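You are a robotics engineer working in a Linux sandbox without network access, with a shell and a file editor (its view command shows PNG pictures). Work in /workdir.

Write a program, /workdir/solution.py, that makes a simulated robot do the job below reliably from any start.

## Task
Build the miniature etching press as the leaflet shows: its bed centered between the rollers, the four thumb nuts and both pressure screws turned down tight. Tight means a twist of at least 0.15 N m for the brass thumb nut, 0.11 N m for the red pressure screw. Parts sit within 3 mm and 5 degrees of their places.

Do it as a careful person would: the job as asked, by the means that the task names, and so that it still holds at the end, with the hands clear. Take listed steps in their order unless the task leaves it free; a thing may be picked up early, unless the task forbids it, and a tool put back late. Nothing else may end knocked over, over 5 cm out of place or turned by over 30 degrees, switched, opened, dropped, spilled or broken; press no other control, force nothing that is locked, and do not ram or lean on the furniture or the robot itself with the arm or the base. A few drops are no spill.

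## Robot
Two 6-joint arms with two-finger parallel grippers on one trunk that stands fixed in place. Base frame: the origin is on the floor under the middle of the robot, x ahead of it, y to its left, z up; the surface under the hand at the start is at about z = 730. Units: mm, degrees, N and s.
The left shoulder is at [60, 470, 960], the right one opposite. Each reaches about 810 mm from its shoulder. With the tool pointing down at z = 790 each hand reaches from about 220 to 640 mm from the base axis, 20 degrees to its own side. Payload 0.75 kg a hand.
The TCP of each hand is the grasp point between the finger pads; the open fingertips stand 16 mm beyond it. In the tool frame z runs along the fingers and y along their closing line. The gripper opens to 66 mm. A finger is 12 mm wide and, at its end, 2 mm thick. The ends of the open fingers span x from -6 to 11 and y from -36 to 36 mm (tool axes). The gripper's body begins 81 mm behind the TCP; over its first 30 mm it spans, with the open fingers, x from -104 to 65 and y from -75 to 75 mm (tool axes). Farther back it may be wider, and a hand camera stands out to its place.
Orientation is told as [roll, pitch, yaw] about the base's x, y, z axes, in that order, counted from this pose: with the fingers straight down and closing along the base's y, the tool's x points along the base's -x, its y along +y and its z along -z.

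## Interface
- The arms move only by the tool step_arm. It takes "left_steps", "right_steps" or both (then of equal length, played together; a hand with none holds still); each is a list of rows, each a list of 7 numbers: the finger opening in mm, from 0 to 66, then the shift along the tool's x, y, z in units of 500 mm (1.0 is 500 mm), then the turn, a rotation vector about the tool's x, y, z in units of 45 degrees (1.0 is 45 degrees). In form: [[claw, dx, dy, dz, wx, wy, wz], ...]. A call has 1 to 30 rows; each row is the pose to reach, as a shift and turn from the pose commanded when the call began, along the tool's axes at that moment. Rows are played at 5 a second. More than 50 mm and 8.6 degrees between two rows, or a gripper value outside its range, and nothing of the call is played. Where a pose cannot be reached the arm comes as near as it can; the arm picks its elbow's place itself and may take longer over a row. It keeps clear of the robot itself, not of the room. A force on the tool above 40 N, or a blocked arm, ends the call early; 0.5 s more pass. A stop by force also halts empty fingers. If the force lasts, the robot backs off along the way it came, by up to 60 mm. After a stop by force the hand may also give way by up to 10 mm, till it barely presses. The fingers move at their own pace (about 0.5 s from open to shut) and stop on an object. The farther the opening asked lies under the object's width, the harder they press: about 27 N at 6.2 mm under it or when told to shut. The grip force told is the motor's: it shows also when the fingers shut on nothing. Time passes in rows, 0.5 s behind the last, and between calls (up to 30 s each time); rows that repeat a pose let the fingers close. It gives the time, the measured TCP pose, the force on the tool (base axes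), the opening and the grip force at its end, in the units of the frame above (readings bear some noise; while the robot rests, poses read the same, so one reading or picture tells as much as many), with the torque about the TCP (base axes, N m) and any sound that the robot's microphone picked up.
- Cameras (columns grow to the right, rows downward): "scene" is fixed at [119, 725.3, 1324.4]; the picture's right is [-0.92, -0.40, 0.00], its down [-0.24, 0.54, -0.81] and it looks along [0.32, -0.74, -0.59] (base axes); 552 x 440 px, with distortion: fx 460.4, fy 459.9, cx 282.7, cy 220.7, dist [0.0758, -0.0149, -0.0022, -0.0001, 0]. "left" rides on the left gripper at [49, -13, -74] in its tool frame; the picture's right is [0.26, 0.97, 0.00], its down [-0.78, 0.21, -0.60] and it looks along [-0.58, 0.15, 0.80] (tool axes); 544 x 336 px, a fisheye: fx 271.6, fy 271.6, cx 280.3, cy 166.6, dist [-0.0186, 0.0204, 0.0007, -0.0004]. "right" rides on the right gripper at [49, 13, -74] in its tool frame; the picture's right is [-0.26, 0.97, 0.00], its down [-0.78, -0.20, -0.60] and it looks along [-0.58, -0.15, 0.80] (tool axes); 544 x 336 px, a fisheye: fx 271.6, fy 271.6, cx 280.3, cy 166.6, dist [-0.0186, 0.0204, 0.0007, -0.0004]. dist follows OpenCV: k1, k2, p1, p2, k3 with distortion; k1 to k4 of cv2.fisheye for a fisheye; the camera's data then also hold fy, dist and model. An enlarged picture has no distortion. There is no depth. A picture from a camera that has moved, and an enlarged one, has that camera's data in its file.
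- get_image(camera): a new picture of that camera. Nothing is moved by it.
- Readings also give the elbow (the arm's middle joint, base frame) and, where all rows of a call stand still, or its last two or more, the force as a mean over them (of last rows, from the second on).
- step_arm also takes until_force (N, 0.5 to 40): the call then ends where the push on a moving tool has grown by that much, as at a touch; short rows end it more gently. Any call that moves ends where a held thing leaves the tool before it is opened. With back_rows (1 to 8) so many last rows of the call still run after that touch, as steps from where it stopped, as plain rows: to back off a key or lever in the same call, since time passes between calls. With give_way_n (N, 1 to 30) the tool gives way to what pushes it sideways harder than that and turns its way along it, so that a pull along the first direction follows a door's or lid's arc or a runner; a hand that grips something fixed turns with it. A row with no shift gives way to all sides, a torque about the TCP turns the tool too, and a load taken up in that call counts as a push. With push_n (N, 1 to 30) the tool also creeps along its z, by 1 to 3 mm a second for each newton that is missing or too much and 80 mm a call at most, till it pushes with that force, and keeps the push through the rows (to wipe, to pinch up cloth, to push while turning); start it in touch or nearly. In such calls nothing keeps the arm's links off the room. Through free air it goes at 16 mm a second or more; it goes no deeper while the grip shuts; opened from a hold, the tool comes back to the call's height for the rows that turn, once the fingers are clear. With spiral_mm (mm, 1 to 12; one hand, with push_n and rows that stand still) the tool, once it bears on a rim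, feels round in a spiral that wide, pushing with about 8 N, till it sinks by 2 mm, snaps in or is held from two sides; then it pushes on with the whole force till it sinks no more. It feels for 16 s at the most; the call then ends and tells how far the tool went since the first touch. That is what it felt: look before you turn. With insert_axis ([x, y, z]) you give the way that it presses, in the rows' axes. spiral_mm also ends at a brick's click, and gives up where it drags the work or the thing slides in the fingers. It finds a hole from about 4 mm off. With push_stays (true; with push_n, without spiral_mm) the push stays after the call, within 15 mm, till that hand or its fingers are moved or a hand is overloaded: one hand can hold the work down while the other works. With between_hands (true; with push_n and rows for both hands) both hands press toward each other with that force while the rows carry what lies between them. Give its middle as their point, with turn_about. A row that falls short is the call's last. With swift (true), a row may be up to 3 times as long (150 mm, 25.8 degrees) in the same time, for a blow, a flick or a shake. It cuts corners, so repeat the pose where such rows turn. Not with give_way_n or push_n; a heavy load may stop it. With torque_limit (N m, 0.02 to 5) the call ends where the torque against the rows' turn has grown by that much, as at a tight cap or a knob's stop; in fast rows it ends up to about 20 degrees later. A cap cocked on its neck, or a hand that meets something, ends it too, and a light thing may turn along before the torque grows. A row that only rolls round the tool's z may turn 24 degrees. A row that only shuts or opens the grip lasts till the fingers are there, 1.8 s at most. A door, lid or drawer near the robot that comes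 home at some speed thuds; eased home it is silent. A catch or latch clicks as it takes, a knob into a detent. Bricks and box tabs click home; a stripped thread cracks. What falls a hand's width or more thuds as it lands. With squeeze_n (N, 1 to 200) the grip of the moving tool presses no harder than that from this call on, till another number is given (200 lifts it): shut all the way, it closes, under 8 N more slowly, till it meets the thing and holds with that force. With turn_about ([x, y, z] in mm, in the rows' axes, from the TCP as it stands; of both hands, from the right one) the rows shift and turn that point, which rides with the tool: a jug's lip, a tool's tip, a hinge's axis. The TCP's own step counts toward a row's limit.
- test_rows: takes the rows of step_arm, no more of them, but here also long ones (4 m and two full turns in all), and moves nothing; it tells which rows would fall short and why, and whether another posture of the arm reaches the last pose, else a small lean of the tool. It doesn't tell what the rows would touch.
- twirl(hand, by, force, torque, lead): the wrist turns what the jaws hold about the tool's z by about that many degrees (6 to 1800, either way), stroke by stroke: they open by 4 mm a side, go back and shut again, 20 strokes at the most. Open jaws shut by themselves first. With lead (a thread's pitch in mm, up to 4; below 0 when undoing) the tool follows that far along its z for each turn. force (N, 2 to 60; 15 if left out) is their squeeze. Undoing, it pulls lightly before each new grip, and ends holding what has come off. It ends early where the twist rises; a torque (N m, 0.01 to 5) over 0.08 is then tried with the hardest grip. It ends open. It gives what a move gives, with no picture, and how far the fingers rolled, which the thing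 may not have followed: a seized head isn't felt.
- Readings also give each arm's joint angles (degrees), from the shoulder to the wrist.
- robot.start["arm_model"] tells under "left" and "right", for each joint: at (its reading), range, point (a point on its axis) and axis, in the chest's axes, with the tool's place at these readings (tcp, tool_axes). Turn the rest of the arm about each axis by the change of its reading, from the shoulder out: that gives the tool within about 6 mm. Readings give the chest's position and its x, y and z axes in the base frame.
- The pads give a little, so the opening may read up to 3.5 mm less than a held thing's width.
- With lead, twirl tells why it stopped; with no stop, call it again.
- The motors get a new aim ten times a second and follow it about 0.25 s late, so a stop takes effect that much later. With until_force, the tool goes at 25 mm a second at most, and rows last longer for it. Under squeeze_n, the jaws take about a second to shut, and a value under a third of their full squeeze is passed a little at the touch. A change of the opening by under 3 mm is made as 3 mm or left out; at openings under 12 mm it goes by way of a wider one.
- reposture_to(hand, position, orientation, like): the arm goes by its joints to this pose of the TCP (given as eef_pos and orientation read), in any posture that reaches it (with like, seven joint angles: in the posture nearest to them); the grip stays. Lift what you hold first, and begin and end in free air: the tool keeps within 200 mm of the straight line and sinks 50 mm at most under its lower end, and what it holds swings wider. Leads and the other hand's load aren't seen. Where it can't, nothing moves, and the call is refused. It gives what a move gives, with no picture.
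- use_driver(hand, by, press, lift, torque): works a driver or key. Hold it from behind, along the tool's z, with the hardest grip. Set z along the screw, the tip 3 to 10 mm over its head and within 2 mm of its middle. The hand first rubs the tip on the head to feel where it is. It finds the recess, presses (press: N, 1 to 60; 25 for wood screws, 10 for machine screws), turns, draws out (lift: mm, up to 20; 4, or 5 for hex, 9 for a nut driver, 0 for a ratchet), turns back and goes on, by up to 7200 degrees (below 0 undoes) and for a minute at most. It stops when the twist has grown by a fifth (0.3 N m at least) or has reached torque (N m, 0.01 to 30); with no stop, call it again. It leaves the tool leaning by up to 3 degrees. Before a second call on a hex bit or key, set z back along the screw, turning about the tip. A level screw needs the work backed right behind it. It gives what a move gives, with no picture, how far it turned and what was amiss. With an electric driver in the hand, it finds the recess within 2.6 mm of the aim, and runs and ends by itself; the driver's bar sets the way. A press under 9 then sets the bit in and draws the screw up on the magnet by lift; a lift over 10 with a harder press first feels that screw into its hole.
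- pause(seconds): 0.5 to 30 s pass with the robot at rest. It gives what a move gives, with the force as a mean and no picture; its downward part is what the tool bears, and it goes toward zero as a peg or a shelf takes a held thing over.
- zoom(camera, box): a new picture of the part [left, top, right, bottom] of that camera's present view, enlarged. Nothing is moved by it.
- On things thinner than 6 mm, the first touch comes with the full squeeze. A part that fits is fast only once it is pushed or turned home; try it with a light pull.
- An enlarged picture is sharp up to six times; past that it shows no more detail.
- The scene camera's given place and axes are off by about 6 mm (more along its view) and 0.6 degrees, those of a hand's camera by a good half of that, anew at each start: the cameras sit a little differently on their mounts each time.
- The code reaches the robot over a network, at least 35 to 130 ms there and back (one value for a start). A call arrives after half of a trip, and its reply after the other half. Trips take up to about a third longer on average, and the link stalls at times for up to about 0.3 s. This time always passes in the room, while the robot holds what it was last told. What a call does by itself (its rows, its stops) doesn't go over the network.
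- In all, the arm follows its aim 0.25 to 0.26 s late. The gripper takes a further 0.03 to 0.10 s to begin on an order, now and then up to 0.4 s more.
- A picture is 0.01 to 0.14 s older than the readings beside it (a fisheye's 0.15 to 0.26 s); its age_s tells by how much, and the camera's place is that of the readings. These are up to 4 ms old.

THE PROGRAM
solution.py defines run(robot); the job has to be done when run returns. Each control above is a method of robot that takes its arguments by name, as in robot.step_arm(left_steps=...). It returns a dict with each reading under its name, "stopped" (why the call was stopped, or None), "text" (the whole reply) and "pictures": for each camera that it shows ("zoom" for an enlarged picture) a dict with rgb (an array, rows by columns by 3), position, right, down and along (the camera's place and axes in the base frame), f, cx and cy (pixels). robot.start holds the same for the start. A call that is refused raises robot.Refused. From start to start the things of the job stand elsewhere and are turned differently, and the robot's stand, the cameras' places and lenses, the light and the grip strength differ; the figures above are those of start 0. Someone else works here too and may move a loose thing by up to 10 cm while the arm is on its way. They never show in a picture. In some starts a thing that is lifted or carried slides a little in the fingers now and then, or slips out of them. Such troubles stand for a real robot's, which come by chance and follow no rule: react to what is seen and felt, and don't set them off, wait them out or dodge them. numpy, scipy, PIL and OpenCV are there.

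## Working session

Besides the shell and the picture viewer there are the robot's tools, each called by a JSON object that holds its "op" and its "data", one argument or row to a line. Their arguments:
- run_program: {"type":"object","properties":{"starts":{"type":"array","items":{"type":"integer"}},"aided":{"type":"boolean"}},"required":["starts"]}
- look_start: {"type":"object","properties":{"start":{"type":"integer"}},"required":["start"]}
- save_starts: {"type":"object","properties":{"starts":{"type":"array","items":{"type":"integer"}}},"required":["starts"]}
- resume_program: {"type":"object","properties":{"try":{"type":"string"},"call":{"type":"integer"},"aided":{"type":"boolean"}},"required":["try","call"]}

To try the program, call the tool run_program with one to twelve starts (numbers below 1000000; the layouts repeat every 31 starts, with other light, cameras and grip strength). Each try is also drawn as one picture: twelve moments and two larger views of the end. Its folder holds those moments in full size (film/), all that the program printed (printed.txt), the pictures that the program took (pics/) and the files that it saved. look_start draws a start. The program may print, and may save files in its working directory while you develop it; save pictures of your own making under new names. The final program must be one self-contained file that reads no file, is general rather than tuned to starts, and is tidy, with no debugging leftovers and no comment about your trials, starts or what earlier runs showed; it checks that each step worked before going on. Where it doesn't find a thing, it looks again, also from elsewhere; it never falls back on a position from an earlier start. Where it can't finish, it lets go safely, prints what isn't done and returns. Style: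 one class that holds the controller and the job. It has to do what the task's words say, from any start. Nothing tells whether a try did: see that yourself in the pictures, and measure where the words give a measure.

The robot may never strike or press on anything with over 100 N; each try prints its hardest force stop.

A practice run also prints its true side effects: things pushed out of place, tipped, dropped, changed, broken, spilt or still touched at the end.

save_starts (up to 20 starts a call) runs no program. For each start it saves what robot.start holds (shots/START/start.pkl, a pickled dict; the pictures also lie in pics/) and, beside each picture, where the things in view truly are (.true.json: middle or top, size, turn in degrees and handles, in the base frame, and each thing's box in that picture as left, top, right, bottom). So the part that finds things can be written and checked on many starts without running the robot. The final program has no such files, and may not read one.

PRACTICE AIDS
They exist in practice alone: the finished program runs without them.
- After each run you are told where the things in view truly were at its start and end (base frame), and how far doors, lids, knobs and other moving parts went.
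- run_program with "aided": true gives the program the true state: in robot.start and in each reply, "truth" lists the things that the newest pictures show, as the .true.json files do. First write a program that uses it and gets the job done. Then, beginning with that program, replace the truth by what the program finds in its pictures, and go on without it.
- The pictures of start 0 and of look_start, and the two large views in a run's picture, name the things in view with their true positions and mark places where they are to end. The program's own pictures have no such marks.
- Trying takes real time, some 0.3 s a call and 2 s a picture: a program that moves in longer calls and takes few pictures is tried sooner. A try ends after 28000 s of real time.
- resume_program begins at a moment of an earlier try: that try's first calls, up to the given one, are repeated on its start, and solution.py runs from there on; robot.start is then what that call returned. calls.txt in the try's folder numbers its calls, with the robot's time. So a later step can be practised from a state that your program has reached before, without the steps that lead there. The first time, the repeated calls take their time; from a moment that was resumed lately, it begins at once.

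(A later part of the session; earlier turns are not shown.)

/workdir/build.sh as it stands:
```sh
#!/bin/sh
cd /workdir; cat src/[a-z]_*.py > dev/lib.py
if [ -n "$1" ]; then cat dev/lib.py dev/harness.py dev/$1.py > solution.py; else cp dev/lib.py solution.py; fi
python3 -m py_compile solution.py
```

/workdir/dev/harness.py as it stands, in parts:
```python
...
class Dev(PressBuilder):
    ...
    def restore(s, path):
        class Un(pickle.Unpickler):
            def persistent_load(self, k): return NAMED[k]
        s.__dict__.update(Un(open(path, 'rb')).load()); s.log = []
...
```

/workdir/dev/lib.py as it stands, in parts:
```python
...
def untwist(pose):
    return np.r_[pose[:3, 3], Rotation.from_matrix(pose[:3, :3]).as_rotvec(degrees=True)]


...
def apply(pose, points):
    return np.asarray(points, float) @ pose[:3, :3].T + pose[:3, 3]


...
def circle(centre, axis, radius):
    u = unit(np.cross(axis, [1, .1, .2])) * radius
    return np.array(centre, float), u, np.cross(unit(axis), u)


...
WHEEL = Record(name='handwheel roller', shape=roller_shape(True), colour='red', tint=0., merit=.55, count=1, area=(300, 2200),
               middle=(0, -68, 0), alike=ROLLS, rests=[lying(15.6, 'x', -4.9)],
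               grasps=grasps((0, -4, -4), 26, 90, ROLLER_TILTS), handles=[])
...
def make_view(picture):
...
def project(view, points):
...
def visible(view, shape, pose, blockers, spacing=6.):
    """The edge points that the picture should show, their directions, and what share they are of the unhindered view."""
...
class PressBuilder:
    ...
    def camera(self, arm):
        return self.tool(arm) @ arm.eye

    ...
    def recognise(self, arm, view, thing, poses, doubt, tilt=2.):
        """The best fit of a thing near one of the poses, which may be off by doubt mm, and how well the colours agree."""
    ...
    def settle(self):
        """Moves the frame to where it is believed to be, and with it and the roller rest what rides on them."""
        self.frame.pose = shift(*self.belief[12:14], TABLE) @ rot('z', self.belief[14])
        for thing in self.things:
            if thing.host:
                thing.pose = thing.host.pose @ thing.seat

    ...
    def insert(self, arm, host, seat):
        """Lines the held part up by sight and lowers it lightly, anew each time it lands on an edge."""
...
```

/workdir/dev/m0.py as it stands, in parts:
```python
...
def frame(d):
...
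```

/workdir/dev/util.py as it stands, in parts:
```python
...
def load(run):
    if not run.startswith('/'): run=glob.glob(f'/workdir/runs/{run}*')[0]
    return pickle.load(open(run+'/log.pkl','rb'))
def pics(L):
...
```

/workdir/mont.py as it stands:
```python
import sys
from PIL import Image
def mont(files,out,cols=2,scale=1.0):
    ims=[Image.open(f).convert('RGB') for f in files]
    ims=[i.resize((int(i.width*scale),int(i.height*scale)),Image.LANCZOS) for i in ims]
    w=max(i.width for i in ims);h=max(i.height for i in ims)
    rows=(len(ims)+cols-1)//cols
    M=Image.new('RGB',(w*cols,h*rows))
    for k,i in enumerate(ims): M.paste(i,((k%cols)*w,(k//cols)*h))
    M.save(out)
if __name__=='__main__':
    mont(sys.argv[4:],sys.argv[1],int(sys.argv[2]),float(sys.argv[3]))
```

```bash
cd /workdir && cat dev/harness.py dev/x11.py dev/x12.py dev/calls.py dev/chk.py dev/ed.py show.sh; ls runs
```

```text
# ================================================================ DEV
import pickle, time
np.set_printoptions(precision=2, suppress=True, linewidth=220)
class Dev(PressBuilder):
    def __init__(s, robot, path=None):
        if path: s.robot = robot; s.reading = robot.start; s.restore('/workdir/runs/%s.pkl' % path)
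        else: super().__init__(robot); s.log = []; s.n = 0
        s.rec('start', {}, robot.start)
    def rec(s, name, kw, r):
        d = {k: v for k, v in r.items() if k != 'pictures'}
        d['pics'] = {c: {**{k: v for k, v in p.items() if k != 'rgb'}, 'png': cv2.imencode('.png', np.ascontiguousarray(p['rgb'][:, :, ::-1]))[1]} for c, p in (r.get('pictures') or {}).items()}
        s.log.append((s.n, name, kw, d, dict(belief=s.belief.copy(), arms={a.name: dict(eye=a.eye, command=a.command, droop=a.droop.copy(), grip=a.grip) for a in s.arms})))
    def call(s, control, **kw):
        t = time.time(); r = super().call(control, **kw); s.n += 1; s.rec(control, kw, r); s.log[-1][3]['real'] = time.time() - t
        if r.get('stopped'): print(s.n, 'STOP', control, r['stopped'])
        return r
    def save(s): pickle.dump(s.log, open('log.pkl', 'wb'))
    def show(s, a, tag=''):
        L = s.reading; h = a.name
        print(s.n, tag, 't', L['t'], 'tool', s.tool(a)[:3, 3], 'dq', s.read_joints(a) - inverse(a.side, a.command), 'F', L[h + '_ft_force'], 'w', L[h + '_gripper_width'], L[h + '_gripper_force'])
    def draw(s, view, items, text=''):
        im = (255 * (view.rgb / 255.) ** .75).astype(np.uint8)
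        for k, (shape, pose, bl) in enumerate(items):
            p, _, _ = visible(view, shape, pose, bl, 4)
            if len(p):
                for u in project(view, apply(pose, p)): cv2.circle(im, (int(u[0] * 16), int(u[1] * 16)), 12, [(255, 0, 0), (255, 255, 0), (255, 0, 255)][k % 3], -1, cv2.LINE_AA, 4)
        cv2.putText(im, text, (4, 20), 0, .65, (0, 0, 0), 4); cv2.putText(im, text, (4, 20), 0, .65, (255, 255, 0), 1)
        cv2.imwrite('v%04d.jpg' % s.n, im[:, :, ::-1])
    def trace(s, arm, view, found, thing, patch):
        t = '%s s%.2f n%d b%.2f i%.2f t%.2f w%.2f' % (thing.kind.name[:9], found.score, len(found.points), found.bare, found.inside, found.tint, found.whole)
        s.note(s.n, 'id', t, thing.pose[:3, 3]); s.draw(view, [(thing.kind.shape, found.pose, s.blockers(arm, thing))], t)
    def absorb(s, arm, found, thing):
        old = s.camera(arm) @ found.pose
        c = super().absorb(arm, found, thing)
        s.note(s.n, 'absorb', arm.name, thing.kind.name, 'score %.2f chi %.1f' % (found.score, c), 'inn', untwist(inv(thing.pose) @ old), s.belief[arm.slots], s.belief[12:] if thing is s.frame else '')
        s.log[-1][4].setdefault('fits', []).append((arm.name, thing.kind.name, found.pose, found.information, found.score, s.read_joints(arm)))
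        return c
    def note(s, *a):
        with open('notes.txt', 'a') as f: print(*a, file=f)
    def trace_held(s, arm, view, found):
        t = 'held %s s%.2f n%d' % (arm.held.kind.name[:9], found.score, len(found.points))
        s.note(s.n, t, 'change', untwist(inv(arm.grip) @ arm.eye @ found.pose), 'pos', (arm.eye @ found.pose)[:3, 3], 'w', s.width(arm))
        s.draw(view, [(arm.held.kind.shape, found.pose, s.blockers(arm, arm.held))], t)
    def recognise(s, arm, view, thing, poses, doubt, tilt=2.):
        f = super().recognise(arm, view, thing, poses, doubt, tilt)
        if f.score and (thing.host or any(thing is t for t in s.things)):
            t = '%s s%.2f n%d t%.2f b%.2f' % (thing.kind.name, f.score, len(f.points), f.tint, f.bare)
            if f.good or s.knows(thing): s.draw(view, [(thing.kind.shape, f.pose, s.blockers(arm, thing))], t)
            s.note(s.n, 'see' if f.good else 'NOT SEEN', t, untwist(inv(poses[0]) @ s.camera(arm) @ f.pose))
        return f
    def hop(s, arm, pose, *a, **k):
        super().hop(arm, pose, *a, **k)
        s.note(s.n, 'hop err', (s.tool(arm) - pose)[:3, 3], untwist(inv(pose) @ s.tool(arm))[3:], 'droop', arm.droop)
    def sink(s, arm, depth, *a):
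        p = s.tool(arm); r = super().sink(arm, depth, *a)
        s.note(s.n, 'sink %.1f short %.1f' % (depth, r), 'moved', (s.tool(arm) - p)[:3, 3], 'F', s.reading[arm.name + '_ft_force']); return r
    def take(s, plan):
        s.note(s.n, '-- take', plan.arm.name, plan.thing.kind.name, plan.thing.pose[:3, 3], 'cost %.1f' % plan.cost, 'tilt %.0f' % angle(-(plan.thing.pose @ plan.tool)[:3, 2], UP), 't', s.reading['t']); super().take(plan)
    def put_aside(s, arm):
        s.note(s.n, '-- aside', arm.held.kind.name); super().put_aside(arm); s.note(s.n, 'put at', arm.goal[:3, 3])
    def move_frame(s, way):
        s.note(s.n, '-- move frame', way); super().move_frame(way); s.note(s.n, 'frame at', s.belief[12:])
    def insert(s, arm, host, seat):
        s.note(s.n, '-- insert', arm.name, seat.kind.name, seat.pose[:3, 3], 't', s.reading['t']); super().insert(arm, host, seat); s.note(s.n, 'inserted', s.miss(arm, host, seat))
    def mark(s, name):
        state = {k: v for k, v in s.__dict__.items() if k not in ('robot', 'log', 'reading')}
        class Pk(pickle.Pickler):
            def persistent_id(self, o): return IDS.get(id(o))
        with open('state_%d.pkl' % s.n, 'wb') as f: Pk(f).dump(state)
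        s.note(s.n, '==== MARK', name, 't', s.reading['t'])
    def restore(s, path):
        class Un(pickle.Unpickler):
            def persistent_load(self, k): return NAMED[k]
        s.__dict__.update(Un(open(path, 'rb')).load()); s.log = []
NAMED = {k.name: k for k in KINDS}; NAMED.update({'seat%d' % i: t for i, t in enumerate(LAID + SCREWED + HOLES)}); IDS = {id(v): k for k, v in NAMED.items()}
def run(robot):
    s=Dev(robot)
    try:
        s.persist(s.calibrate); s.persist(s.survey)
        print('missing',[k.name for k in s.missing()])
        for t in s.things: s.note(t.kind.name,t.pose[:3,3],round(heading(t.pose[:2,0])))
        s.note('edge',MAP_CORNER[0] + CELL * np.argmax(s.bare.sum(1) > 25),'nearest',s.nearest_x())
        s.mark('surveyed')
        s.persist(s.bring_frame,0,s.nearest_x(),tries=2)
        s.persist(s.move_for,LAID,tries=2)
        s.mark('station')
        for seat in LAID:
            s.persist(s.lay,seat,tries=2); s.mark(seat.kind.name)
    except RuntimeError as e: print('gave up',e)
    finally: s.save()
def run(robot):
    s=Dev(robot)
    try:
        s.persist(s.calibrate); s.persist(s.survey)
        print('missing',[k.name for k in s.missing()])
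        for t in s.things: s.note('THING',t.kind.name,t.pose[:3,3],round(heading(t.pose[:2,0])))
        s.note('nearest',s.nearest_x())
        s.mark('surveyed')
    except RuntimeError as e: print('gave up',e)
    finally: s.save()
import sys; sys.path.insert(0,'/workdir/dev')
from util import *
np.set_printoptions(precision=2,suppress=True,linewidth=200)
L=load(sys.argv[1]); a,b=int(sys.argv[2]),int(sys.argv[3]); hand=sys.argv[4] if len(sys.argv)>4 else None
for n,name,kw,d,c in L:
    if a<=n<=b and name not in('zoom','get_image','start'):
        h=hand or kw.get('hand') or ('left' if 'left_steps' in kw else 'right')
        k={x:(np.array(y[-1]) *[1,500,500,500,45,45,45],len(y)) if 'steps' in x else y for x,y in kw.items() if x not in('hand','like')}
        txt=[l for l in d['text'].split('\n') if not l.startswith(('left_','right_','t:','chest'))]
        print(n,name,h,k,'\n    ',d['t'],d[h+'_eef_pos'],d[h+'_orientation'],'F',d[h+'_ft_force'],'M',d[h+'_moment'],'w',d[h+'_gripper_width'],d[h+'_gripper_force'],'q',d[h+'_joint angles'],' '.join(txt)[:600])
import sys,glob,re; sys.path.insert(0,'/workdir/dev')
from offplan import *
np.set_printoptions(precision=1,suppress=True,linewidth=200)
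for d in sorted(glob.glob(f'/workdir/runs/{sys.argv[1]}_*')):
    k=int(d.split('start')[1])%31; w=world(k); out=[]; txt=open(d+'/notes.txt').read().split('\n')
    for l in txt:
        m=re.match(r'THING (.*) \[(.*)\] (.*)',l)
        if m:
            p=np.array(m[2].split(),float); t=min((t for t in w.things if t.kind.name==m[1]),key=lambda t:norm(t.pose[:3,3]-p))
            e=p-t.pose[:3,3]; out.append('%s%s'%(m[1].split()[0][:3],np.round(e).astype(int) if norm(e)>6 else ''))
    print(d[-11:],' '.join(out),[l for l in txt if l.startswith('nearest')])
def edit(p,*pairs):
    p='/workdir/'+p; s=open(p).read()
    for a,b in pairs:
        if isinstance(a,tuple):
            i=s.index(a[0]); j=s.index(a[1],i) if a[1] else len(s); s=s[:i]+b+s[j:]
        else:
            assert a in s,(p,a); s=s.replace(a,b)
    open(p,'w').write(s)
#!/bin/sh
# last run dir (or given glob): print notes
cd /workdir; ls -d runs/${1}* | tail -1
002_start0
003_start9
004_start0
005_start0
006_start0
007_start0
008_start0
008_start4
008_start9
009_start0
010_start0
011_start0
012_start5
013_start5
014_start5
015_start5
016_start5
017_start5
018_start5
019_start5
020_start5
021_start5
022_start5
023_start5
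024_start5
025_start1
025_start14
025_start16
025_start3
025_start8
025_start9
026_start5
```

```bash
cd /workdir && ./build.sh x11 && echo ok
```

```text
ok
```

{"op": "run_program", "data": {
  "starts": [5,0]
}}

```text
start 5: the program ran to its end; ended at 589 s after 372 calls; force stops 0; side effects: ep lower is still touched; picture: runs/027_start5/film.png
truly, at the start (base frame, mm): handwheel roller middle [513.0, -127.0, 755.0], turned -85.0 degrees; miniature press bed middle [485.0, 263.0, 734.0], turned -87.0 degrees; plain steel roller middle [580.0, -111.0, 755.0], turned -85.0 degrees; brass lower bearing middle [320.0, 248.0, 739.0], turned -75.0 degrees; black upper bearing middle [315.0, 191.0, 741.0], turned 168.0 degrees; press bridge middle [462.0, 406.0, 736.0], turned -91.0 degrees; brass lower bearing middle [716.0, 293.0, 739.0], turned -24.0 degrees; black upper bearing middle [268.0, 264.0, 741.0], turned 30.0 degrees; press bridge middle [573.0, 346.0, 736.0], turned 120.0 degrees; brass thumb nut middle [363.0, -53.0, 737.0], turned -129.0 degrees; brass thumb nut middle [283.0, -79.0, 737.0], turned -77.0 degrees; red pressure screw middle [434.0, -236.0, 758.0], turned -99.0 degrees; brass thumb nut middle [324.0, -166.0, 737.0], turned -5.0 degrees; brass thumb nut middle [366.0, -112.0, 737.0], turned -97.0 degrees; red pressure screw middle [426.0, -288.0, 758.0], turned -99.0 degrees; screw block middle [430.0, -262.0, 741.0], turned -99.0 degrees
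truly, at the end (base frame, mm): handwheel roller middle [313.0, 32.0, 781.0], turned -85.0 degrees; miniature press bed middle [485.0, 263.0, 734.0], turned -87.0 degrees; plain steel roller middle [575.0, -113.0, 755.0], turned -85.0 degrees; brass lower bearing middle [315.0, -1.0, 757.0], turned -86.0 degrees; black upper bearing middle [315.0, 191.0, 741.0], turned 168.0 degrees; press bridge middle [462.0, 406.0, 736.0], turned -91.0 degrees; brass lower bearing middle [309.0, 83.0, 757.0], turned -86.0 degrees; black upper bearing middle [268.0, 264.0, 741.0], turned 30.0 degrees; press bridge middle [573.0, 346.0, 736.0], turned 120.0 degrees; brass thumb nut middle [363.0, -53.0, 737.0], turned -129.0 degrees; brass thumb nut middle [283.0, -79.0, 737.0], turned -77.0 degrees; red pressure screw middle [434.0, -236.0, 758.0], turned -99.0 degrees; brass thumb nut middle [366.0, -112.0, 737.0], turned -97.0 degrees; red pressure screw middle [426.0, -288.0, 758.0], turned -99.0 degrees; miniature press frame middle [312.0, 41.0, 782.0], turned -86.0 degrees; roller rest middle [540.0, -114.0, 743.0], turned -85.0 degrees
missing []
once more: the handwheel roller doesn't go in
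once more: the handwheel roller doesn't go in
gave up the handwheel roller doesn't go in

start 0: the program ran to its end; ended at 350 s after 302 calls; force stops 0; side effects: ep lower is still touched; picture: runs/027_start0/film.png
truly, at the start (base frame, mm): handwheel roller middle [567.0, -182.0, 755.0], turned -78.0 degrees; miniature press bed middle [525.0, 153.0, 734.0], turned -96.0 degrees; plain steel roller middle [631.0, -158.0, 755.0], turned -78.0 degrees; brass lower bearing middle [387.0, -50.0, 739.0], turned -52.0 degrees; black upper bearing middle [461.0, 235.0, 741.0], turned 49.0 degrees; press bridge middle [509.0, 373.0, 736.0], turned 41.0 degrees; brass lower bearing middle [623.0, 229.0, 739.0], turned 142.0 degrees; black upper bearing middle [547.0, 237.0, 741.0], turned -111.0 degrees; press bridge middle [367.0, 377.0, 736.0], turned -75.0 degrees; brass thumb nut middle [458.0, -87.0, 737.0], turned -87.0 degrees; brass thumb nut middle [347.0, -114.0, 737.0], turned -63.0 degrees; red pressure screw middle [482.0, -220.0, 758.0], turned -107.0 degrees; brass thumb nut middle [387.0, -219.0, 737.0], turned -67.0 degrees; brass thumb nut middle [333.0, -214.0, 737.0], turned -107.0 degrees; red pressure screw middle [467.0, -270.0, 758.0], turned -107.0 degrees; screw block middle [475.0, -245.0, 741.0], turned -107.0 degrees
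truly, at the end (base frame, mm): handwheel roller middle [323.0, 24.0, 777.0], turned -86.0 degrees; miniature press bed middle [525.0, 153.0, 734.0], turned -96.0 degrees; plain steel roller middle [623.0, -161.0, 755.0], turned -78.0 degrees; brass lower bearing middle [329.0, -9.0, 756.0], turned 93.0 degrees; press bridge middle [509.0, 373.0, 736.0], turned 41.0 degrees; brass lower bearing middle [324.0, 75.0, 756.0], turned 93.0 degrees; black upper bearing middle [547.0, 237.0, 741.0], turned -111.0 degrees; press bridge middle [367.0, 377.0, 736.0], turned -75.0 degrees; brass thumb nut middle [458.0, -87.0, 737.0], turned -87.0 degrees; red pressure screw middle [482.0, -220.0, 758.0], turned -107.0 degrees; red pressure screw middle [467.0, -270.0, 758.0], turned -107.0 degrees; miniature press frame middle [327.0, 33.0, 781.0], turned -87.0 degrees; screw block middle [475.0, -245.0, 741.0], turned -107.0 degrees; roller rest middle [588.0, -167.0, 743.0], turned -78.0 degrees
missing []
once more: the frame can't be seen
once more: the frame can't be seen
gave up the frame can't be seen
```

```bash
cd /workdir && grep -n -A60 "take right handwheel" runs/027_start5/notes.txt | cut -c1-230 | head -90
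```

```text
173:234 -- take right handwheel roller [ 511.36 -117.44  755.  ] cost 0.5 tilt 10 t 285.6
174-240 see roller rest s0.69 n259 t0.90 b0.10 [-1.39  1.6   1.72  0.74  0.12 -0.22]
175-240 absorb right roller rest score 0.69 chi 0.2 inn [ 0.54  0.96  1.72  0.74  0.13 -0.06] [ 1.15  0.42 -0.37 -2.27 -0.02  0.93] 
176-241 see handwheel roller s0.74 n114 t0.00 b0.02 [ 0.59  0.1  -0.04  0.05  0.    0.  ]
177-243 hop err [-1.87  2.56 -1.24] [ 0.15 -0.22 -0.34] droop [ 0.3   0.49  0.6   0.02  0.09 -0.02]
178-244 see roller rest s0.72 n336 t0.91 b0.09 [ 0.45  0.44 -0.48  0.46  0.16  0.04]
179-244 absorb right roller rest score 0.72 chi 0.2 inn [-0.05  0.24 -0.48  0.46  0.16 -0.05] [ 1.15  0.36 -0.33 -2.33 -0.01  0.91] 
180-245 see handwheel roller s0.72 n149 t0.00 b0.00 [ 0.74  0.15 -0.29 -0.05  0.   -0.05]
181-246 hop err [ 0.3   0.96 -0.27] [-0.  -0.1  0. ] droop [ 0.32  0.59  0.44  0.08  0.11 -0.04]
182-247 see roller rest s0.67 n281 t0.89 b0.11 [-0.23 -0.   -0.15 -0.03  0.53  0.01]
183-247 absorb right roller rest score 0.67 chi 0.1 inn [-0.29 -0.09 -0.15 -0.03  0.53 -0.02] [ 1.15  0.37 -0.35 -2.36 -0.05  0.91] 
184-248 see handwheel roller s0.68 n149 t0.00 b0.00 [ 0.75  0.24 -0.26 -0.1   0.   -0.07]
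185-250 sink 21.8 short -0.5 moved [  0.3    0.56 -22.25] F [1.1, 0.6, 3.3]
186-253 held handwheel s0.91 n135 change [ 0.26  0.72 -1.79  1.45  0.   -0.27] pos [ 0.16 -0.26 12.89] w 25.2
187-253 -- insert right handwheel roller [ 0.   0.  29.6] t 308.2
188-257 held handwheel s0.85 n135 change [ 0.    0.02  0.01 -0.03  0.    0.12] pos [ 0.13 -0.27 12.89] w 25.2
189-258 see frame s0.88 n293 t0.87 b0.00 [-0.5  -0.81 -0.22 -0.21  0.37  0.27]
190-258 absorb right frame score 0.88 chi 0.5 inn [-1.71 -1.53 -0.22 -0.21  0.37  0.04] [ 1.2   0.42 -0.46 -2.6  -0.3   1.08] [311.61  41.93   3.67]
191-259 hop err [-4.06  1.6  -4.06] [-0.18 -0.39 -0.57] droop [ 0.33  0.61  0.88  0.27 -0.32 -0.24]
192-260 held handwheel s0.83 n108 change [0.01 0.02 0.09 0.5  0.   0.14] pos [ 0.11 -0.28 12.79] w 25.2
193-261 see frame s0.78 n304 t0.89 b0.00 [-0.52  0.44  0.18 -0.1   0.18  0.47]
194-261 absorb right frame score 0.78 chi 2.3 inn [-1.05  0.02  0.18 -0.1   0.18  0.14] [ 1.13  0.45 -0.46 -2.68 -0.41  1.16] [312.11  42.39   4.  ]
195-263 hop err [0.37 1.7  0.82] [ 0.05 -0.13 -0.12] droop [ 0.34  0.73  0.57  0.29 -0.19 -0.33]
196-265 hop err [-0.69 -0.59  1.31] [-0.05 -0.01  0.05] droop [ 0.36  0.57  0.74  0.31 -0.2  -0.3 ]
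197-266 held handwheel s0.83 n127 change [-0.01  0.22  0.36  0.02 -0.   -0.31] pos [-0.1  -0.28 12.42] w 25.2
198-267 see frame s0.79 n298 t0.90 b0.00 [ 0.32 -0.04 -0.11  0.14 -0.18 -0.29]
199-267 absorb right frame score 0.79 chi 1.5 inn [ 0.63  0.27 -0.11  0.14 -0.18 -0.12] [ 1.15  0.44 -0.47 -2.6  -0.29  1.03] [311.82  42.07   3.83]
200-269 hop err [ 0.8   0.56 -0.41] [ 0.04 -0.11 -0.  ] droop [ 0.33  0.65  0.64  0.32 -0.23 -0.34]
201-271 hop err [-0.28 -0.24  0.18] [-0.06  0.01  0.08] droop [ 0.33  0.61  0.69  0.35 -0.23 -0.3 ]
202-273 hop err [ 0.42  0.25 -0.92] [-0.06  0.12  0.17] droop [ 0.31  0.76  0.49  0.36 -0.12 -0.24]
203-274 held handwheel s0.84 n126 change [-0.1  -0.02  0.24  0.71  0.    0.02] pos [-0.07 -0.18 12.18] w 25.2
204-275 see frame s0.79 n280 t0.93 b0.00 [-0.01  0.02 -0.21  0.02 -0.13 -0.03]
205-275 absorb right frame score 0.79 chi 0.4 inn [ 0.13  0.17 -0.21  0.02 -0.13  0.02] [ 1.11  0.42 -0.49 -2.51 -0.21  0.97] [311.69  41.91   3.78]
206-277 hop err [-0.85 -0.05  0.03] [-0.13 -0.13 -0.23] droop [ 0.32  0.68  0.63  0.44 -0.22 -0.37]
207-279 hop err [ 0.06 -0.67 -2.38] [-0.23  0.17 -0.27] droop [ 0.28  0.81  0.59  0.51 -0.19 -0.56]
208-281 hop err [ 0.16 -0.04  0.27] [ 0.08  0.18 -0.16] droop [ 0.3   0.86  0.47  0.44 -0.05 -0.61]
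209-282 held handwheel s0.82 n126 change [-0.07 -0.02  0.31  0.89  0.01  0.1 ] pos [-0.04 -0.1  11.87] w 25.2
210-283 see frame s0.82 n287 t0.94 b0.00 [-0.06 -0.33 -0.1  -0.01 -0.08  0.03]
211-283 absorb right frame score 0.82 chi 0.3 inn [ 0.05 -0.15 -0.1  -0.01 -0.08  0.01] [ 1.1   0.43 -0.53 -2.45 -0.18  0.95] [311.6   41.73   3.81]
212-285 hop err [0.38 0.22 1.15] [ 0.14 -0.    0.  ] droop [ 0.31  0.83  0.42  0.38 -0.   -0.59]
213-287 hop err [0.27 0.62 0.54] [ 0.13 -0.09  0.12] droop [ 0.32  0.84  0.37  0.34 -0.02 -0.51]
214-289 hop err [ 0.07 -0.16 -0.66] [ 0.13 -0.09  0.1 ] droop [ 0.33  0.79  0.54  0.28 -0.2  -0.42]
215-290 held handwheel s0.85 n126 change [ 0.09  0.06 -0.4   0.39 -0.   -0.12] pos [-0.12 -0.19 12.27] w 25.2
216-291 see frame s0.81 n284 t0.93 b0.00 [ 0.09  0.22 -0.07  0.14 -0.02 -0.  ]
217-291 absorb right frame score 0.81 chi 0.3 inn [ 0.16  0.37 -0.07  0.14 -0.02 -0.03] [ 1.12  0.42 -0.54 -2.49 -0.09  0.92] [311.53  41.58   3.84]
218-293 hop err [-0.01 -0.11 -0.35] [0.13 0.13 0.25] droop [ 0.36  0.82  0.52  0.19 -0.18 -0.23]
219-295 hop err [ 0.51 -1.24 -2.4 ] [-0.27  0.23  0.13] droop [ 0.28  0.94  0.51  0.27 -0.15 -0.24]
220-297 hop err [-0.32 -0.02  1.52] [-0.05 -0.23 -0.2 ] droop [ 0.27  0.77  0.69  0.34 -0.25 -0.38]
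221-298 held handwheel s0.83 n127 change [ 0.16  0.15 -0.46  0.94  0.01  0.07] pos [-0.3  -0.35 12.72] w 25.2
222-299 see frame s0.80 n290 t0.93 b0.00 [-0.01 -0.07  0.39  0.   -0.09 -0.02]
223-299 absorb right frame score 0.80 chi 0.2 inn [ 0.05  0.02  0.39  0.   -0.09  0.  ] [ 1.09  0.46 -0.56 -2.42 -0.09  0.88] [311.48  41.48   3.82]
224-301 hop err [-0.93 -0.54  0.81] [-0.09 -0.08 -0.31] droop [ 0.29  0.6   0.93  0.39 -0.34 -0.52]
225-303 hop err [0.04 0.76 0.62] [ 0.09 -0.12  0.11] droop [ 0.31  0.61  0.87  0.38 -0.35 -0.46]
226-305 hop err [ 0.27 -0.07 -0.6 ] [-0.2   0.17 -0.03] droop [ 0.27  0.75  0.64  0.44 -0.16 -0.54]
227-306 held handwheel s0.84 n127 change [-0.03 -0.03  0.04  0.47  0.    0.03] pos [-0.27 -0.33 12.68] w 25.2
228-307 see frame s0.79 n329 t0.94 b0.00 [ 0.14 -0.14  0.23 -0.05 -0.01  0.07]
229-307 absorb right frame score 0.79 chi 0.1 inn [ 0.1  -0.18  0.23 -0.05 -0.01  0.04] [ 1.09  0.49 -0.56 -2.39 -0.13  0.92] [311.51  41.52   3.85]
230-309 hop err [-0.4   0.9  -0.43] [ 0.1  -0.17 -0.21] droop [ 0.31  0.77  0.64  0.43 -0.27 -0.6 ]
231-311 hop err [-0.06 -1.   -1.83] [-0.03  0.3   0.23] droop [ 0.31  0.86  0.66  0.38 -0.22 -0.45]
232-314 -- insert right handwheel roller [ 0.   0.  29.6] t 451.8
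233-318 held handwheel s0.82 n136 change [-0.    0.18 -0.06  1.23  0.02  0.22] pos [-0.45 -0.32 12.73] w 25.2
```

```bash
cd /workdir && grep -A40 "take right handwheel" runs/027_start0/notes.txt | cut -c1-230 | head -50; ls runs/027_start0 | tr '\n' ' '
```

```text
264 -- take right handwheel roller [ 566.15 -170.47  755.  ] cost 0.5 tilt 10 t 306.9
269 see roller rest s0.73 n265 t0.88 b0.09 [ 3.43 -3.01 -2.54  1.95  0.18 -0.08]
269 absorb right roller rest score 0.73 chi 1.6 inn [-1.12  1.04 -2.54  1.96  0.18 -0.19] [ 0.42  0.02  0.16 -0.46 -3.13 -0.77] 
270 see handwheel roller s0.83 n124 t0.06 b0.00 [ 0.53 -0.36 -0.25 -0.01  0.    0.09]
272 hop err [-0.53  2.25 -1.03] [ 0.5  -0.13 -0.23] droop [ 0.24  0.37  0.83 -0.12 -0.3   0.09]
273 see roller rest s0.78 n327 t0.89 b0.10 [ 0.98  0.65 -1.37  1.09 -0.02  0.07]
273 absorb right roller rest score 0.78 chi 1.0 inn [ 0.04  0.55 -1.37  1.09 -0.02 -0.09] [ 0.42 -0.15  0.28 -0.59 -3.1  -0.82] 
274 see handwheel roller s0.82 n165 t0.03 b0.02 [ 0.93  0.01 -0.41 -0.01  0.    0.14]
275 hop err [-0.82  0.22  0.01] [-0.23 -0.04  0.25] droop [ 0.25  0.38  0.8  -0.04 -0.16  0.22]
276 see roller rest s0.75 n337 t0.88 b0.10 [ 0.2   0.38  0.33  1.03 -0.1  -0.03]
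276 absorb right roller rest score 0.75 chi 0.5 inn [ 0.11  0.46  0.33  1.03 -0.1  -0.08] [ 0.42 -0.14  0.3  -0.7  -3.07 -0.86] 
277 see handwheel roller s0.83 n175 t0.05 b0.02 [ 0.91 -0.05 -0.44 -0.11  0.    0.14]
280 sink 21.8 short -0.9 moved [  1.36   0.15 -22.74] F [-1.0, -1.6, 2.7]
283 held handwheel s0.89 n166 change [ 0.11  0.08 -0.7   0.37 -0.    0.42] pos [-0.69 -0.11 11.67] w 25.3
283 -- insert right handwheel roller [ 0.   0.  29.6] t 328.1
287 held handwheel s0.88 n166 change [ 0.06  0.03 -0.1  -0.12  0.    0.  ] pos [-0.72 -0.17 11.77] w 25.3
288 see frame s0.70 n369 t0.88 b0.00 [ 4.3  -8.39 -2.27  0.17 -0.94 -0.03]
288 absorb right frame score 0.70 chi 10.3 inn [ 9.07 -3.64 -2.27  0.17 -0.94  0.  ] [ 0.96  0.05 -0.58  0.05 -1.97 -0.64] [328.54  28.88   4.19]
289 hop err [-2.25  1.53 -3.  ] [-0.18 -0.26 -0.46] droop [ 0.18  0.75  0.39  0.26  0.12 -0.35]
290 held handwheel s0.75 n134 change [-0.04 -0.16  0.17  0.3  -0.    0.14] pos [-0.56 -0.14 11.6 ] w 25.3
291 NOT SEEN frame s0.32 n366 t0.69 b0.08 [ 1.07  0.26  0.75  0.22 -0.57 -0.08]
294 -- insert right handwheel roller [ 0.   0.  29.6] t 342.4
298 held handwheel s0.89 n165 change [ 0.06  0.24 -0.17  0.2  -0.   -0.31] pos [-0.8  -0.19 11.77] w 25.3
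299 see frame s0.88 n375 t0.94 b0.00 [-0.19 -0.04  0.01 -1.56  0.   -0.01]
299 absorb right frame score 0.88 chi 32.1 inn [-2.09 -2.82  0.01 -1.56 -0.    0.31] [ 0.51 -0.55  0.51  0.69 -3.46 -0.66] [330.24  31.78   3.87]
300 hop err [-1.91  1.35 -3.47] [-0.15 -0.34 -0.27] droop [ 0.13  0.72  0.56  0.26 -0.1  -0.18]
301 held handwheel s0.80 n142 change [-0.07  0.4   0.25 -0.97  0.   -0.05] pos [-1.19 -0.12 11.51] w 25.3
302 see frame s0.60 n366 t0.84 b0.02 [ 1.78  0.34  0.33  0.25 -1.18  0.03]
calls.txt film film.png log.pkl notes.txt pics printed.txt solution.py state_159.pkl state_196.pkl state_264.pkl state_97.pkl v0013.jpg v0016.jpg v0019.jpg v0028.jpg v0031.jpg v0034.jpg v0037.jpg v0043.jpg v0044.jpg v0045.jpg v0046.jpg v0047.jpg v0048.jpg v0052.jpg v0053.jpg v0054.jpg v0055.jpg v0056.jpg v0057.jpg v0058.jpg v0065.jpg v0066.jpg v0072.jpg v0073.jpg v0074.jpg v0075.jpg v0079.jpg v0080.jpg v0081.jpg v0082.jpg v0083.jpg v0084.jpg v0085.jpg v0086.jpg v0087.jpg v0092.jpg v0093.jpg v0094.jpg v0102.jpg v0105.jpg v0107.jpg v0112.jpg v0116.jpg v0123.jpg v0128.jpg v0159.jpg v0163.jpg v0166.jpg v0168.jpg v0173.jpg v0177.jpg v0178.jpg v0180.jpg v0181.jpg v0184.jpg v0185.jpg v0195.jpg v0196.jpg v0200.jpg v0203.jpg v0205.jpg v0207.jpg v0209.jpg v0211.jpg v0216.jpg v0220.jpg v0226.jpg v0230.jpg v0233.jpg v0235.jpg v0240.jpg v0244.jpg v0245.jpg v0247.jpg v0248.jpg v0258.jpg v0259.jpg v0263.jpg v0264.jpg v0269.jpg v0270.jpg v0273.jpg v0274.jpg v0276.jpg v0277.jpg v0283.jpg v0287.jpg v0288.jpg v0290.jpg v0291.jpg v0298.jpg v0299.jpg v0301.jpg v0302.jpg 
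```

```bash
cd /workdir && python3 mont.py pics/a.png 3 0.8 runs/027_start0/v0288.jpg runs/027_start0/v0290.jpg runs/027_start0/v0291.jpg runs/027_start0/v0299.jpg runs/027_start0/v0302.jpg runs/027_start5/v0267.jpg && echo done
```

```text
done
```

View /workdir/pics/a.png

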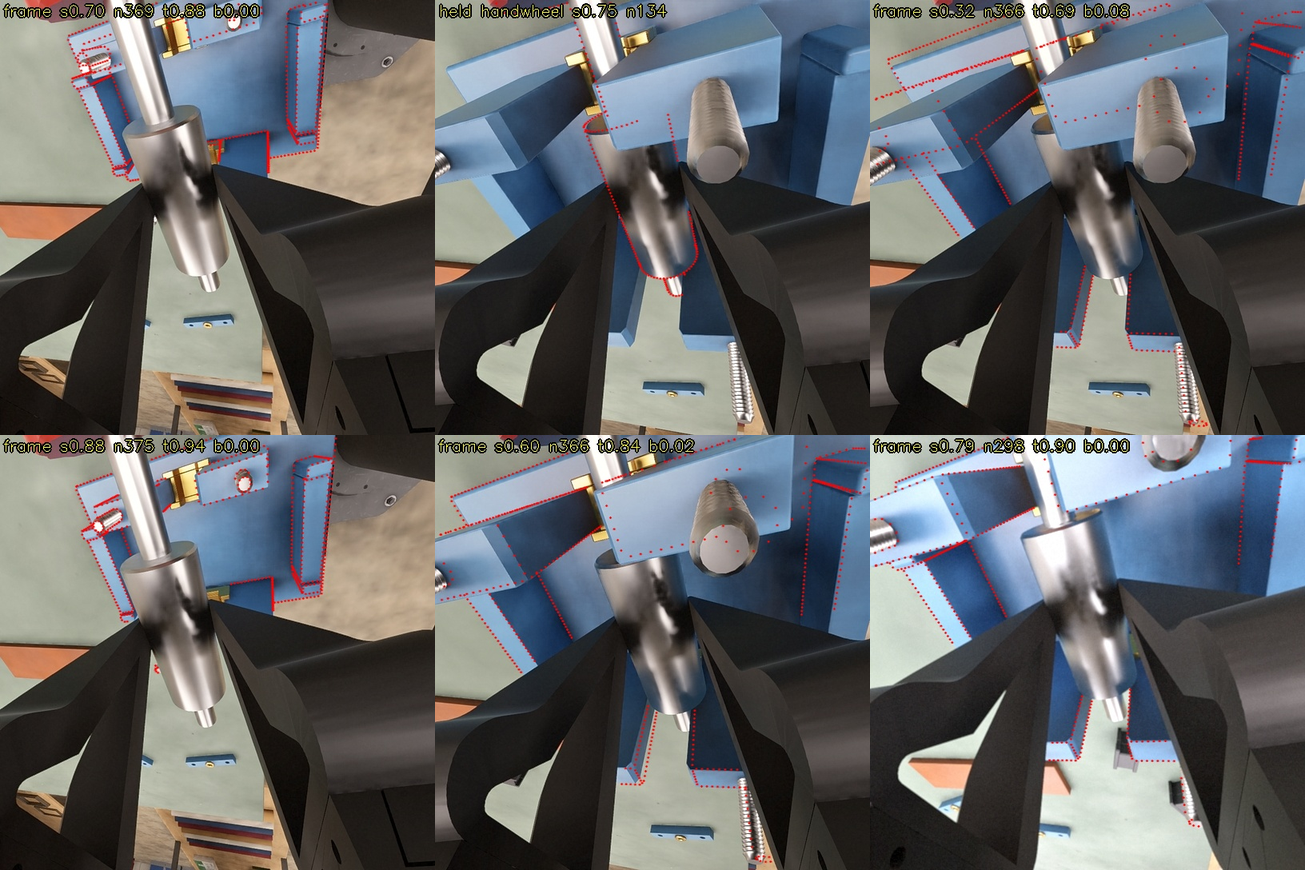

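```bash
cd /workdir && cat dev/state.py dev/replay.py dev/util.py dev/offplan.py
```

```text
import sys,glob; sys.path.insert(0,'/workdir/dev')
exec(open('/workdir/dev/lib.py').read()); exec(open('/workdir/dev/harness.py').read())
def state(run,n):
    s=Dev.__new__(Dev); s.restore(glob.glob(f'/workdir/runs/{run}*')[0]+f'/state_{n}.pkl'); return s
"""Offline robot that replays a log (same call sequence) for perception debugging."""
import pickle,cv2,numpy as np,glob
class Refused(Exception): pass
class Replay:
    Refused=Refused
    def __init__(s,run):
        s.L=pickle.load(open(glob.glob(f'/workdir/runs/{run}*')[0]+'/log.pkl','rb'));s.i=0;s.start=s.out(s.L[0])
    def out(s,e):
        d=dict(e[3]);d['pictures']={c:{**p,'rgb':cv2.imdecode(p['png'],1)[:,:,::-1]} for c,p in d['pics'].items()};return d
    def __getattr__(s,name):
        def f(**kw):
            s.i+=1;e=s.L[s.i];assert e[1]==name,(s.i,e[1],name);return s.out(e)
        return f
import pickle,cv2,numpy as np,glob
def load(run):
    if not run.startswith('/'): run=glob.glob(f'/workdir/runs/{run}*')[0]
    return pickle.load(open(run+'/log.pkl','rb'))
def pics(L):
    out={};last=None
    for e in L:
        n,name,kw,d,c=e[:5]
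        if 'left_eef_pos' in d: last=d
        for k,p in d['pics'].items():
            if 'png' not in p: continue
            p=dict(p);p['rgb']=cv2.imdecode(p['png'],1)[:,:,::-1];p['cam']=kw.get('camera',k);p['read']=last;p['cmd']=c;p['n']=n
            out[n if n else k]=p
    return out
def mont(ims,out='/workdir/pics/a.png',cols=3,scale=1,labels=None,gamma=1):
    ims=[cv2.resize(np.ascontiguousarray(i),None,fx=scale,fy=scale,interpolation=cv2.INTER_AREA if scale<1 else cv2.INTER_CUBIC) for i in ims]
    w=max(i.shape[1] for i in ims);h=max(i.shape[0] for i in ims);rows=(len(ims)+cols-1)//cols
    M=np.zeros((h*rows,w*cols,3),np.uint8)
    for k,i in enumerate(ims):
        if gamma!=1: i=(255*(i/255.)**gamma).astype(np.uint8)
        if labels is not None: cv2.putText(i,str(labels[k]),(4,18),0,.6,(255,255,0),2)
        M[k//cols*h:k//cols*h+i.shape[0],k%cols*w:k%cols*w+i.shape[1]]=i
    cv2.imwrite(out,M[:,:,::-1])
def draw(v,items,im=None,scale=1):
    """items: (shape,pose,blockers)"""
    from geo import apply
    im=(255*(v.rgb/255.)**.7).astype(np.uint8) if im is None else im
    if scale!=1: im=cv2.resize(im,None,fx=scale,fy=scale,interpolation=cv2.INTER_CUBIC)
    for k,(s,T,bl) in enumerate(items):
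        p,w=v.visible(s,T,bl,spacing=4/scale**.5)
        if len(p)==0: continue
        for u in (v.project(apply(T,p))+.5)*scale-.5:
            cv2.circle(im,(int(u[0]*16),int(u[1]*16)),10,[(255,0,0),(255,255,0),(255,0,255),(0,255,0),(0,255,255)][k%5],-1,cv2.LINE_AA,4)
    return im
import sys,json,pickle,time
sys.path.insert(0,'/workdir/dev')
from lib import *
np.set_printoptions(precision=0,suppress=True,linewidth=200)
NAMES={'handwheel roller':WHEEL,'miniature press bed':BED,'plain steel roller':ROLLER,'brass lower bearing':LOWER,'black upper bearing':UPPER,'press bridge':BRIDGE,'brass thumb nut':NUT,'red pressure screw':SCREW,'screw block':BLOCK}
FR={0:(515,30),5:(465,80),3:(515,-120),4:(415,30),8:(465,80),11:(515,-20),13:(415,-20),14:(415,80),16:(515,-20)}
class R: Refused=ValueError
class Off(PressBuilder):
    def take(s,plan):
        a=plan.arm; t=plan.thing
        s.out.append('%s:%s(%d,%d)c%.1f t%d'%(a.name[0],t.kind.name.split()[0][:5],*t.pose[:2,3],plan.cost,angle(-(t.pose@plan.tool)[:3,2],UP)))
        a.held,a.span,a.grip=t,plan.width-1,plan.grip; t.host=None
    def put_aside(s,arm):
        t=arm.held
        _,g=s.easiest_goal(arm,t,arm.grip,arm.span,s.resting_places(t))
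        if g is None: raise RuntimeError('no place')
        t.pose=g; arm.held=None; s.out.append('ASIDE(%d,%d,%d)'%tuple(g[:3,3]))
    def move_frame(s,way):
        arm,o,h=s.handle_for(way)
        b=s.in_the_way(s.frame.pose,way,9)
        if b: raise RuntimeError('way blocked by '+b[0].kind.name)
        s.belief[12:14]+=way; s.settle(); s.out.append('FRAME %s->%s'%(arm.name[0],s.belief[12:14]))
    def lay(s,seat):
        arm=s.fetch(seat); t=arm.held; arm.held=None
        tool=arm.goal@inv(arm.grip)
        s.out.append('r%d t%d'%(norm(wrist(arm.side,shift(z=seat.entry)@tool)),angle(-tool[:3,2],UP)))
        t.host=s.frame; t.seat=inv(s.frame.pose)@arm.goal; t.done=True; s.settle()
    def look_for(s,k): pass
def world(k):
    r=R(); r.start=pickle.load(open(f'/workdir/shots/{k}/start.pkl','rb'))
    s=Off(r); seen={}; s.out=[]
    for c in('scene','left','right'):
        for t in json.load(open(f'/workdir/shots/{k}/pics/000_{c}.true.json'))['things']:
            seen[(t['name'],tuple(t['centre']))]=t
    T=list(seen.values())
    f=FR.get(k) or [t['centre'][:2] for t in T if 'frame' in t['name']][0]
    s.frame=a_thing(FRAME,None); s.things=[s.frame]; s.belief[12:14]=f; s.settle(); s.middle=np.array(f)
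    add=lambda kind,p: s.things.append(a_thing(kind,p))
    for t in T:
        kind=NAMES.get(t['name'])
        if kind is None or kind is BLOCK: continue
        rest=lying(25) if kind in(WHEEL,ROLLER) else kind.rests[1 if kind is SCREW and t['tilt']>50 else 0]
        p=shift(*t['centre'][:2],TABLE)@rot('z',t['yaw']+90)@rest
        if kind is WHEEL: p=p@shift(y=10)
        add(kind,p)
    w,ro=s.loose(WHEEL)[0],s.loose(ROLLER)[0]
    add(REST,placed(w.pose,[*(w.pose+ro.pose)[:2,3]/2,TABLE]))
    sc=[t for t in s.loose(SCREW) if t.pose[2,2]>.9]
    if len(sc)==2: add(BLOCK,shift(*(sc[0].pose+sc[1].pose)[:2,3]/2,TABLE)@rot('z',heading((sc[0].pose-sc[1].pose)[:2,3])))
    else: add(BLOCK,placed(sc[0].pose,[*sc[0].pose[:2,3],TABLE])@shift(y=-26)@rot('z',90))
    X,Y=np.mgrid[:MAP_SIZE[0],:MAP_SIZE[1]]*CELL+MAP_CORNER[:,None,None]
    s.bare=(X>f[0]-240)&(X<f[0]+230)&(abs(Y-f[1])<520)
    return s
if __name__=='__main__':
    for k in map(int,sys.argv[1:]) if sys.argv[1:] else range(20):
        s=world(k); t=time.time()
        try:
            s.bring_frame(0,s.nearest_x())
            for seats in LAID,SCREWED:
                s.move_for(seats)
                for seat in seats: s.lay(seat)
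        except RuntimeError as e: s.out.append('!!!! %s'%e)
        print(k,s.middle,'%.0fs'%(time.time()-t),' '.join(s.out),flush=True)
```

```bash
cd /workdir && cat > dev/refit.py <<'E'
import sys,glob; sys.path.insert(0,'/workdir/dev')
exec(open('/workdir/dev/lib.py').read()); exec(open('/workdir/dev/harness.py').read())
from util import load,pics,mont
class Off(Dev):
    def note(s,*a): print(*a)
    def draw(s,view,items,text=''):
        im = (255 * (view.rgb / 255.) ** .75).astype(np.uint8)
        for k, (shape, pose, bl) in enumerate(items):
            p, _, _ = visible(view, shape, pose, bl, 4)
            for u in project(view, apply(pose, p)) if len(p) else (): cv2.circle(im, (int(u[0] * 16), int(u[1] * 16)), 12, [(255, 0, 0), (255, 255, 0), (255, 0, 255)][k % 3], -1, cv2.LINE_AA, 4)
        cv2.putText(im, text, (4, 20), 0, .65, (0, 0, 0), 4); cv2.putText(im, text, (4, 20), 0, .65, (255, 255, 0), 1); IMS.append(im)
IMS=[]; _L={}
def at(run,mark,n,held=None):
    """state at picture call n; held = kind held by the picture's arm"""
    d=glob.glob(f'/workdir/runs/{run}*')[0]
    if run not in _L: _L[run]=load(run)
    L=_L[run]; s=Off.__new__(Off); s.restore(d+f'/state_{mark}.pkl' if isinstance(mark,int) else '/workdir/runs/'+mark+'.pkl')
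    e=[e for e in L if e[0]==n][0]; p=pics([x for x in L if n-6<=x[0]<=n])[n]
    s.reading=p['read']; s.belief=e[4]['belief'].copy(); s.n=n; s.log=[e]; arm=s.left if p['cam']=='left' else s.right
    arm.grip=e[4]['arms'][arm.name]['grip']
    if held:
        arm.held=min((t for t in s.things if t.kind is held and not t.done),key=lambda t:0); arm.held.host=None
    s.settle()
    return s,arm,make_view(p)
E
cat > /tmp/t.py <<'E'
exec(open('/workdir/dev/refit.py').read())
import time
for n,doubt in (288,12),(291,2),(291,6),(299,12),(302,2),(302,6):
    s,arm,view=at('027_start0',264,n,WHEEL)
    t=time.time(); f=s.recognise(arm,view,s.frame,[s.frame.pose],doubt); print(time.time()-t)
    print('   ',untwist(s.camera(arm)@f.pose))
    f=s.recognise(arm,view,s.frame,[s.camera(arm)@f.pose],4)
    print('   ',untwist(s.camera(arm)@f.pose))
E
python3 /tmp/t.py
```

```text
288 see frame s0.70 n369 t0.88 b0.00 [ 4.3  -8.39 -2.27  0.17 -0.94 -0.03]
0.14261245727539062
    [337.85  25.92 727.73   0.21  -0.94   4.2 ]
288 see frame s0.73 n370 t0.89 b0.00 [ 0.    0.01 -0.06 -0.48 -0.   -0.06]
    [337.85  25.92 727.67  -0.27  -0.96   4.13]
291 NOT SEEN frame s0.32 n366 t0.69 b0.08 [ 1.07  0.26  0.75  0.22 -0.57 -0.08]
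0.06455063819885254
    [329.58  29.22 730.75   0.24  -0.57   4.12]
291 NOT SEEN frame s0.36 n371 t0.69 b0.08 [ 0.35  0.05 -0.03  0.05 -0.    0.35]
    [329.93  29.29 730.73   0.29  -0.56   4.47]
291 see frame s0.68 n405 t0.88 b0.00 [ 2.31  2.85 -0.17 -0.91 -0.35 -0.09]
0.1317760944366455
    [330.63  31.89 729.83  -0.9   -0.39   4.1 ]
291 see frame s0.84 n405 t0.89 b0.00 [-0.04 -0.15  0.15 -0.56  0.15 -0.  ]
    [330.6   31.74 729.98  -1.46  -0.25   4.09]
299 see frame s0.88 n375 t0.94 b0.00 [-0.19 -0.04  0.01 -1.56  0.   -0.01]
0.11832618713378906
    [328.35  28.82 730.01  -1.56  -0.05   4.18]
299 see frame s0.88 n375 t0.94 b0.00 [ 0.   -0.   -0.   -0.01 -0.    0.  ]
    [328.35  28.82 730.    -1.56  -0.06   4.18]
302 see frame s0.60 n366 t0.84 b0.02 [ 1.78  0.34  0.33  0.25 -1.18  0.03]
0.05823540687561035
    [331.99  32.24 730.33   0.29  -1.17   3.9 ]
302 see frame s0.62 n369 t0.86 b0.00 [ 0.11  0.09 -0.04 -0.07  0.19 -0.15]
    [332.1   32.35 730.29   0.21  -0.97   3.76]
302 see frame s0.84 n384 t0.89 b0.00 [ 2.18  0.2   0.39 -0.4  -0.04 -0.13]
0.1206827163696289
    [332.41  32.13 730.39  -0.4   -0.05   3.75]
302 see frame s0.84 n385 t0.89 b0.00 [ 0. -0. -0. -0. -0.  0.]
    [332.41  32.13 730.39  -0.4   -0.05   3.75]
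```

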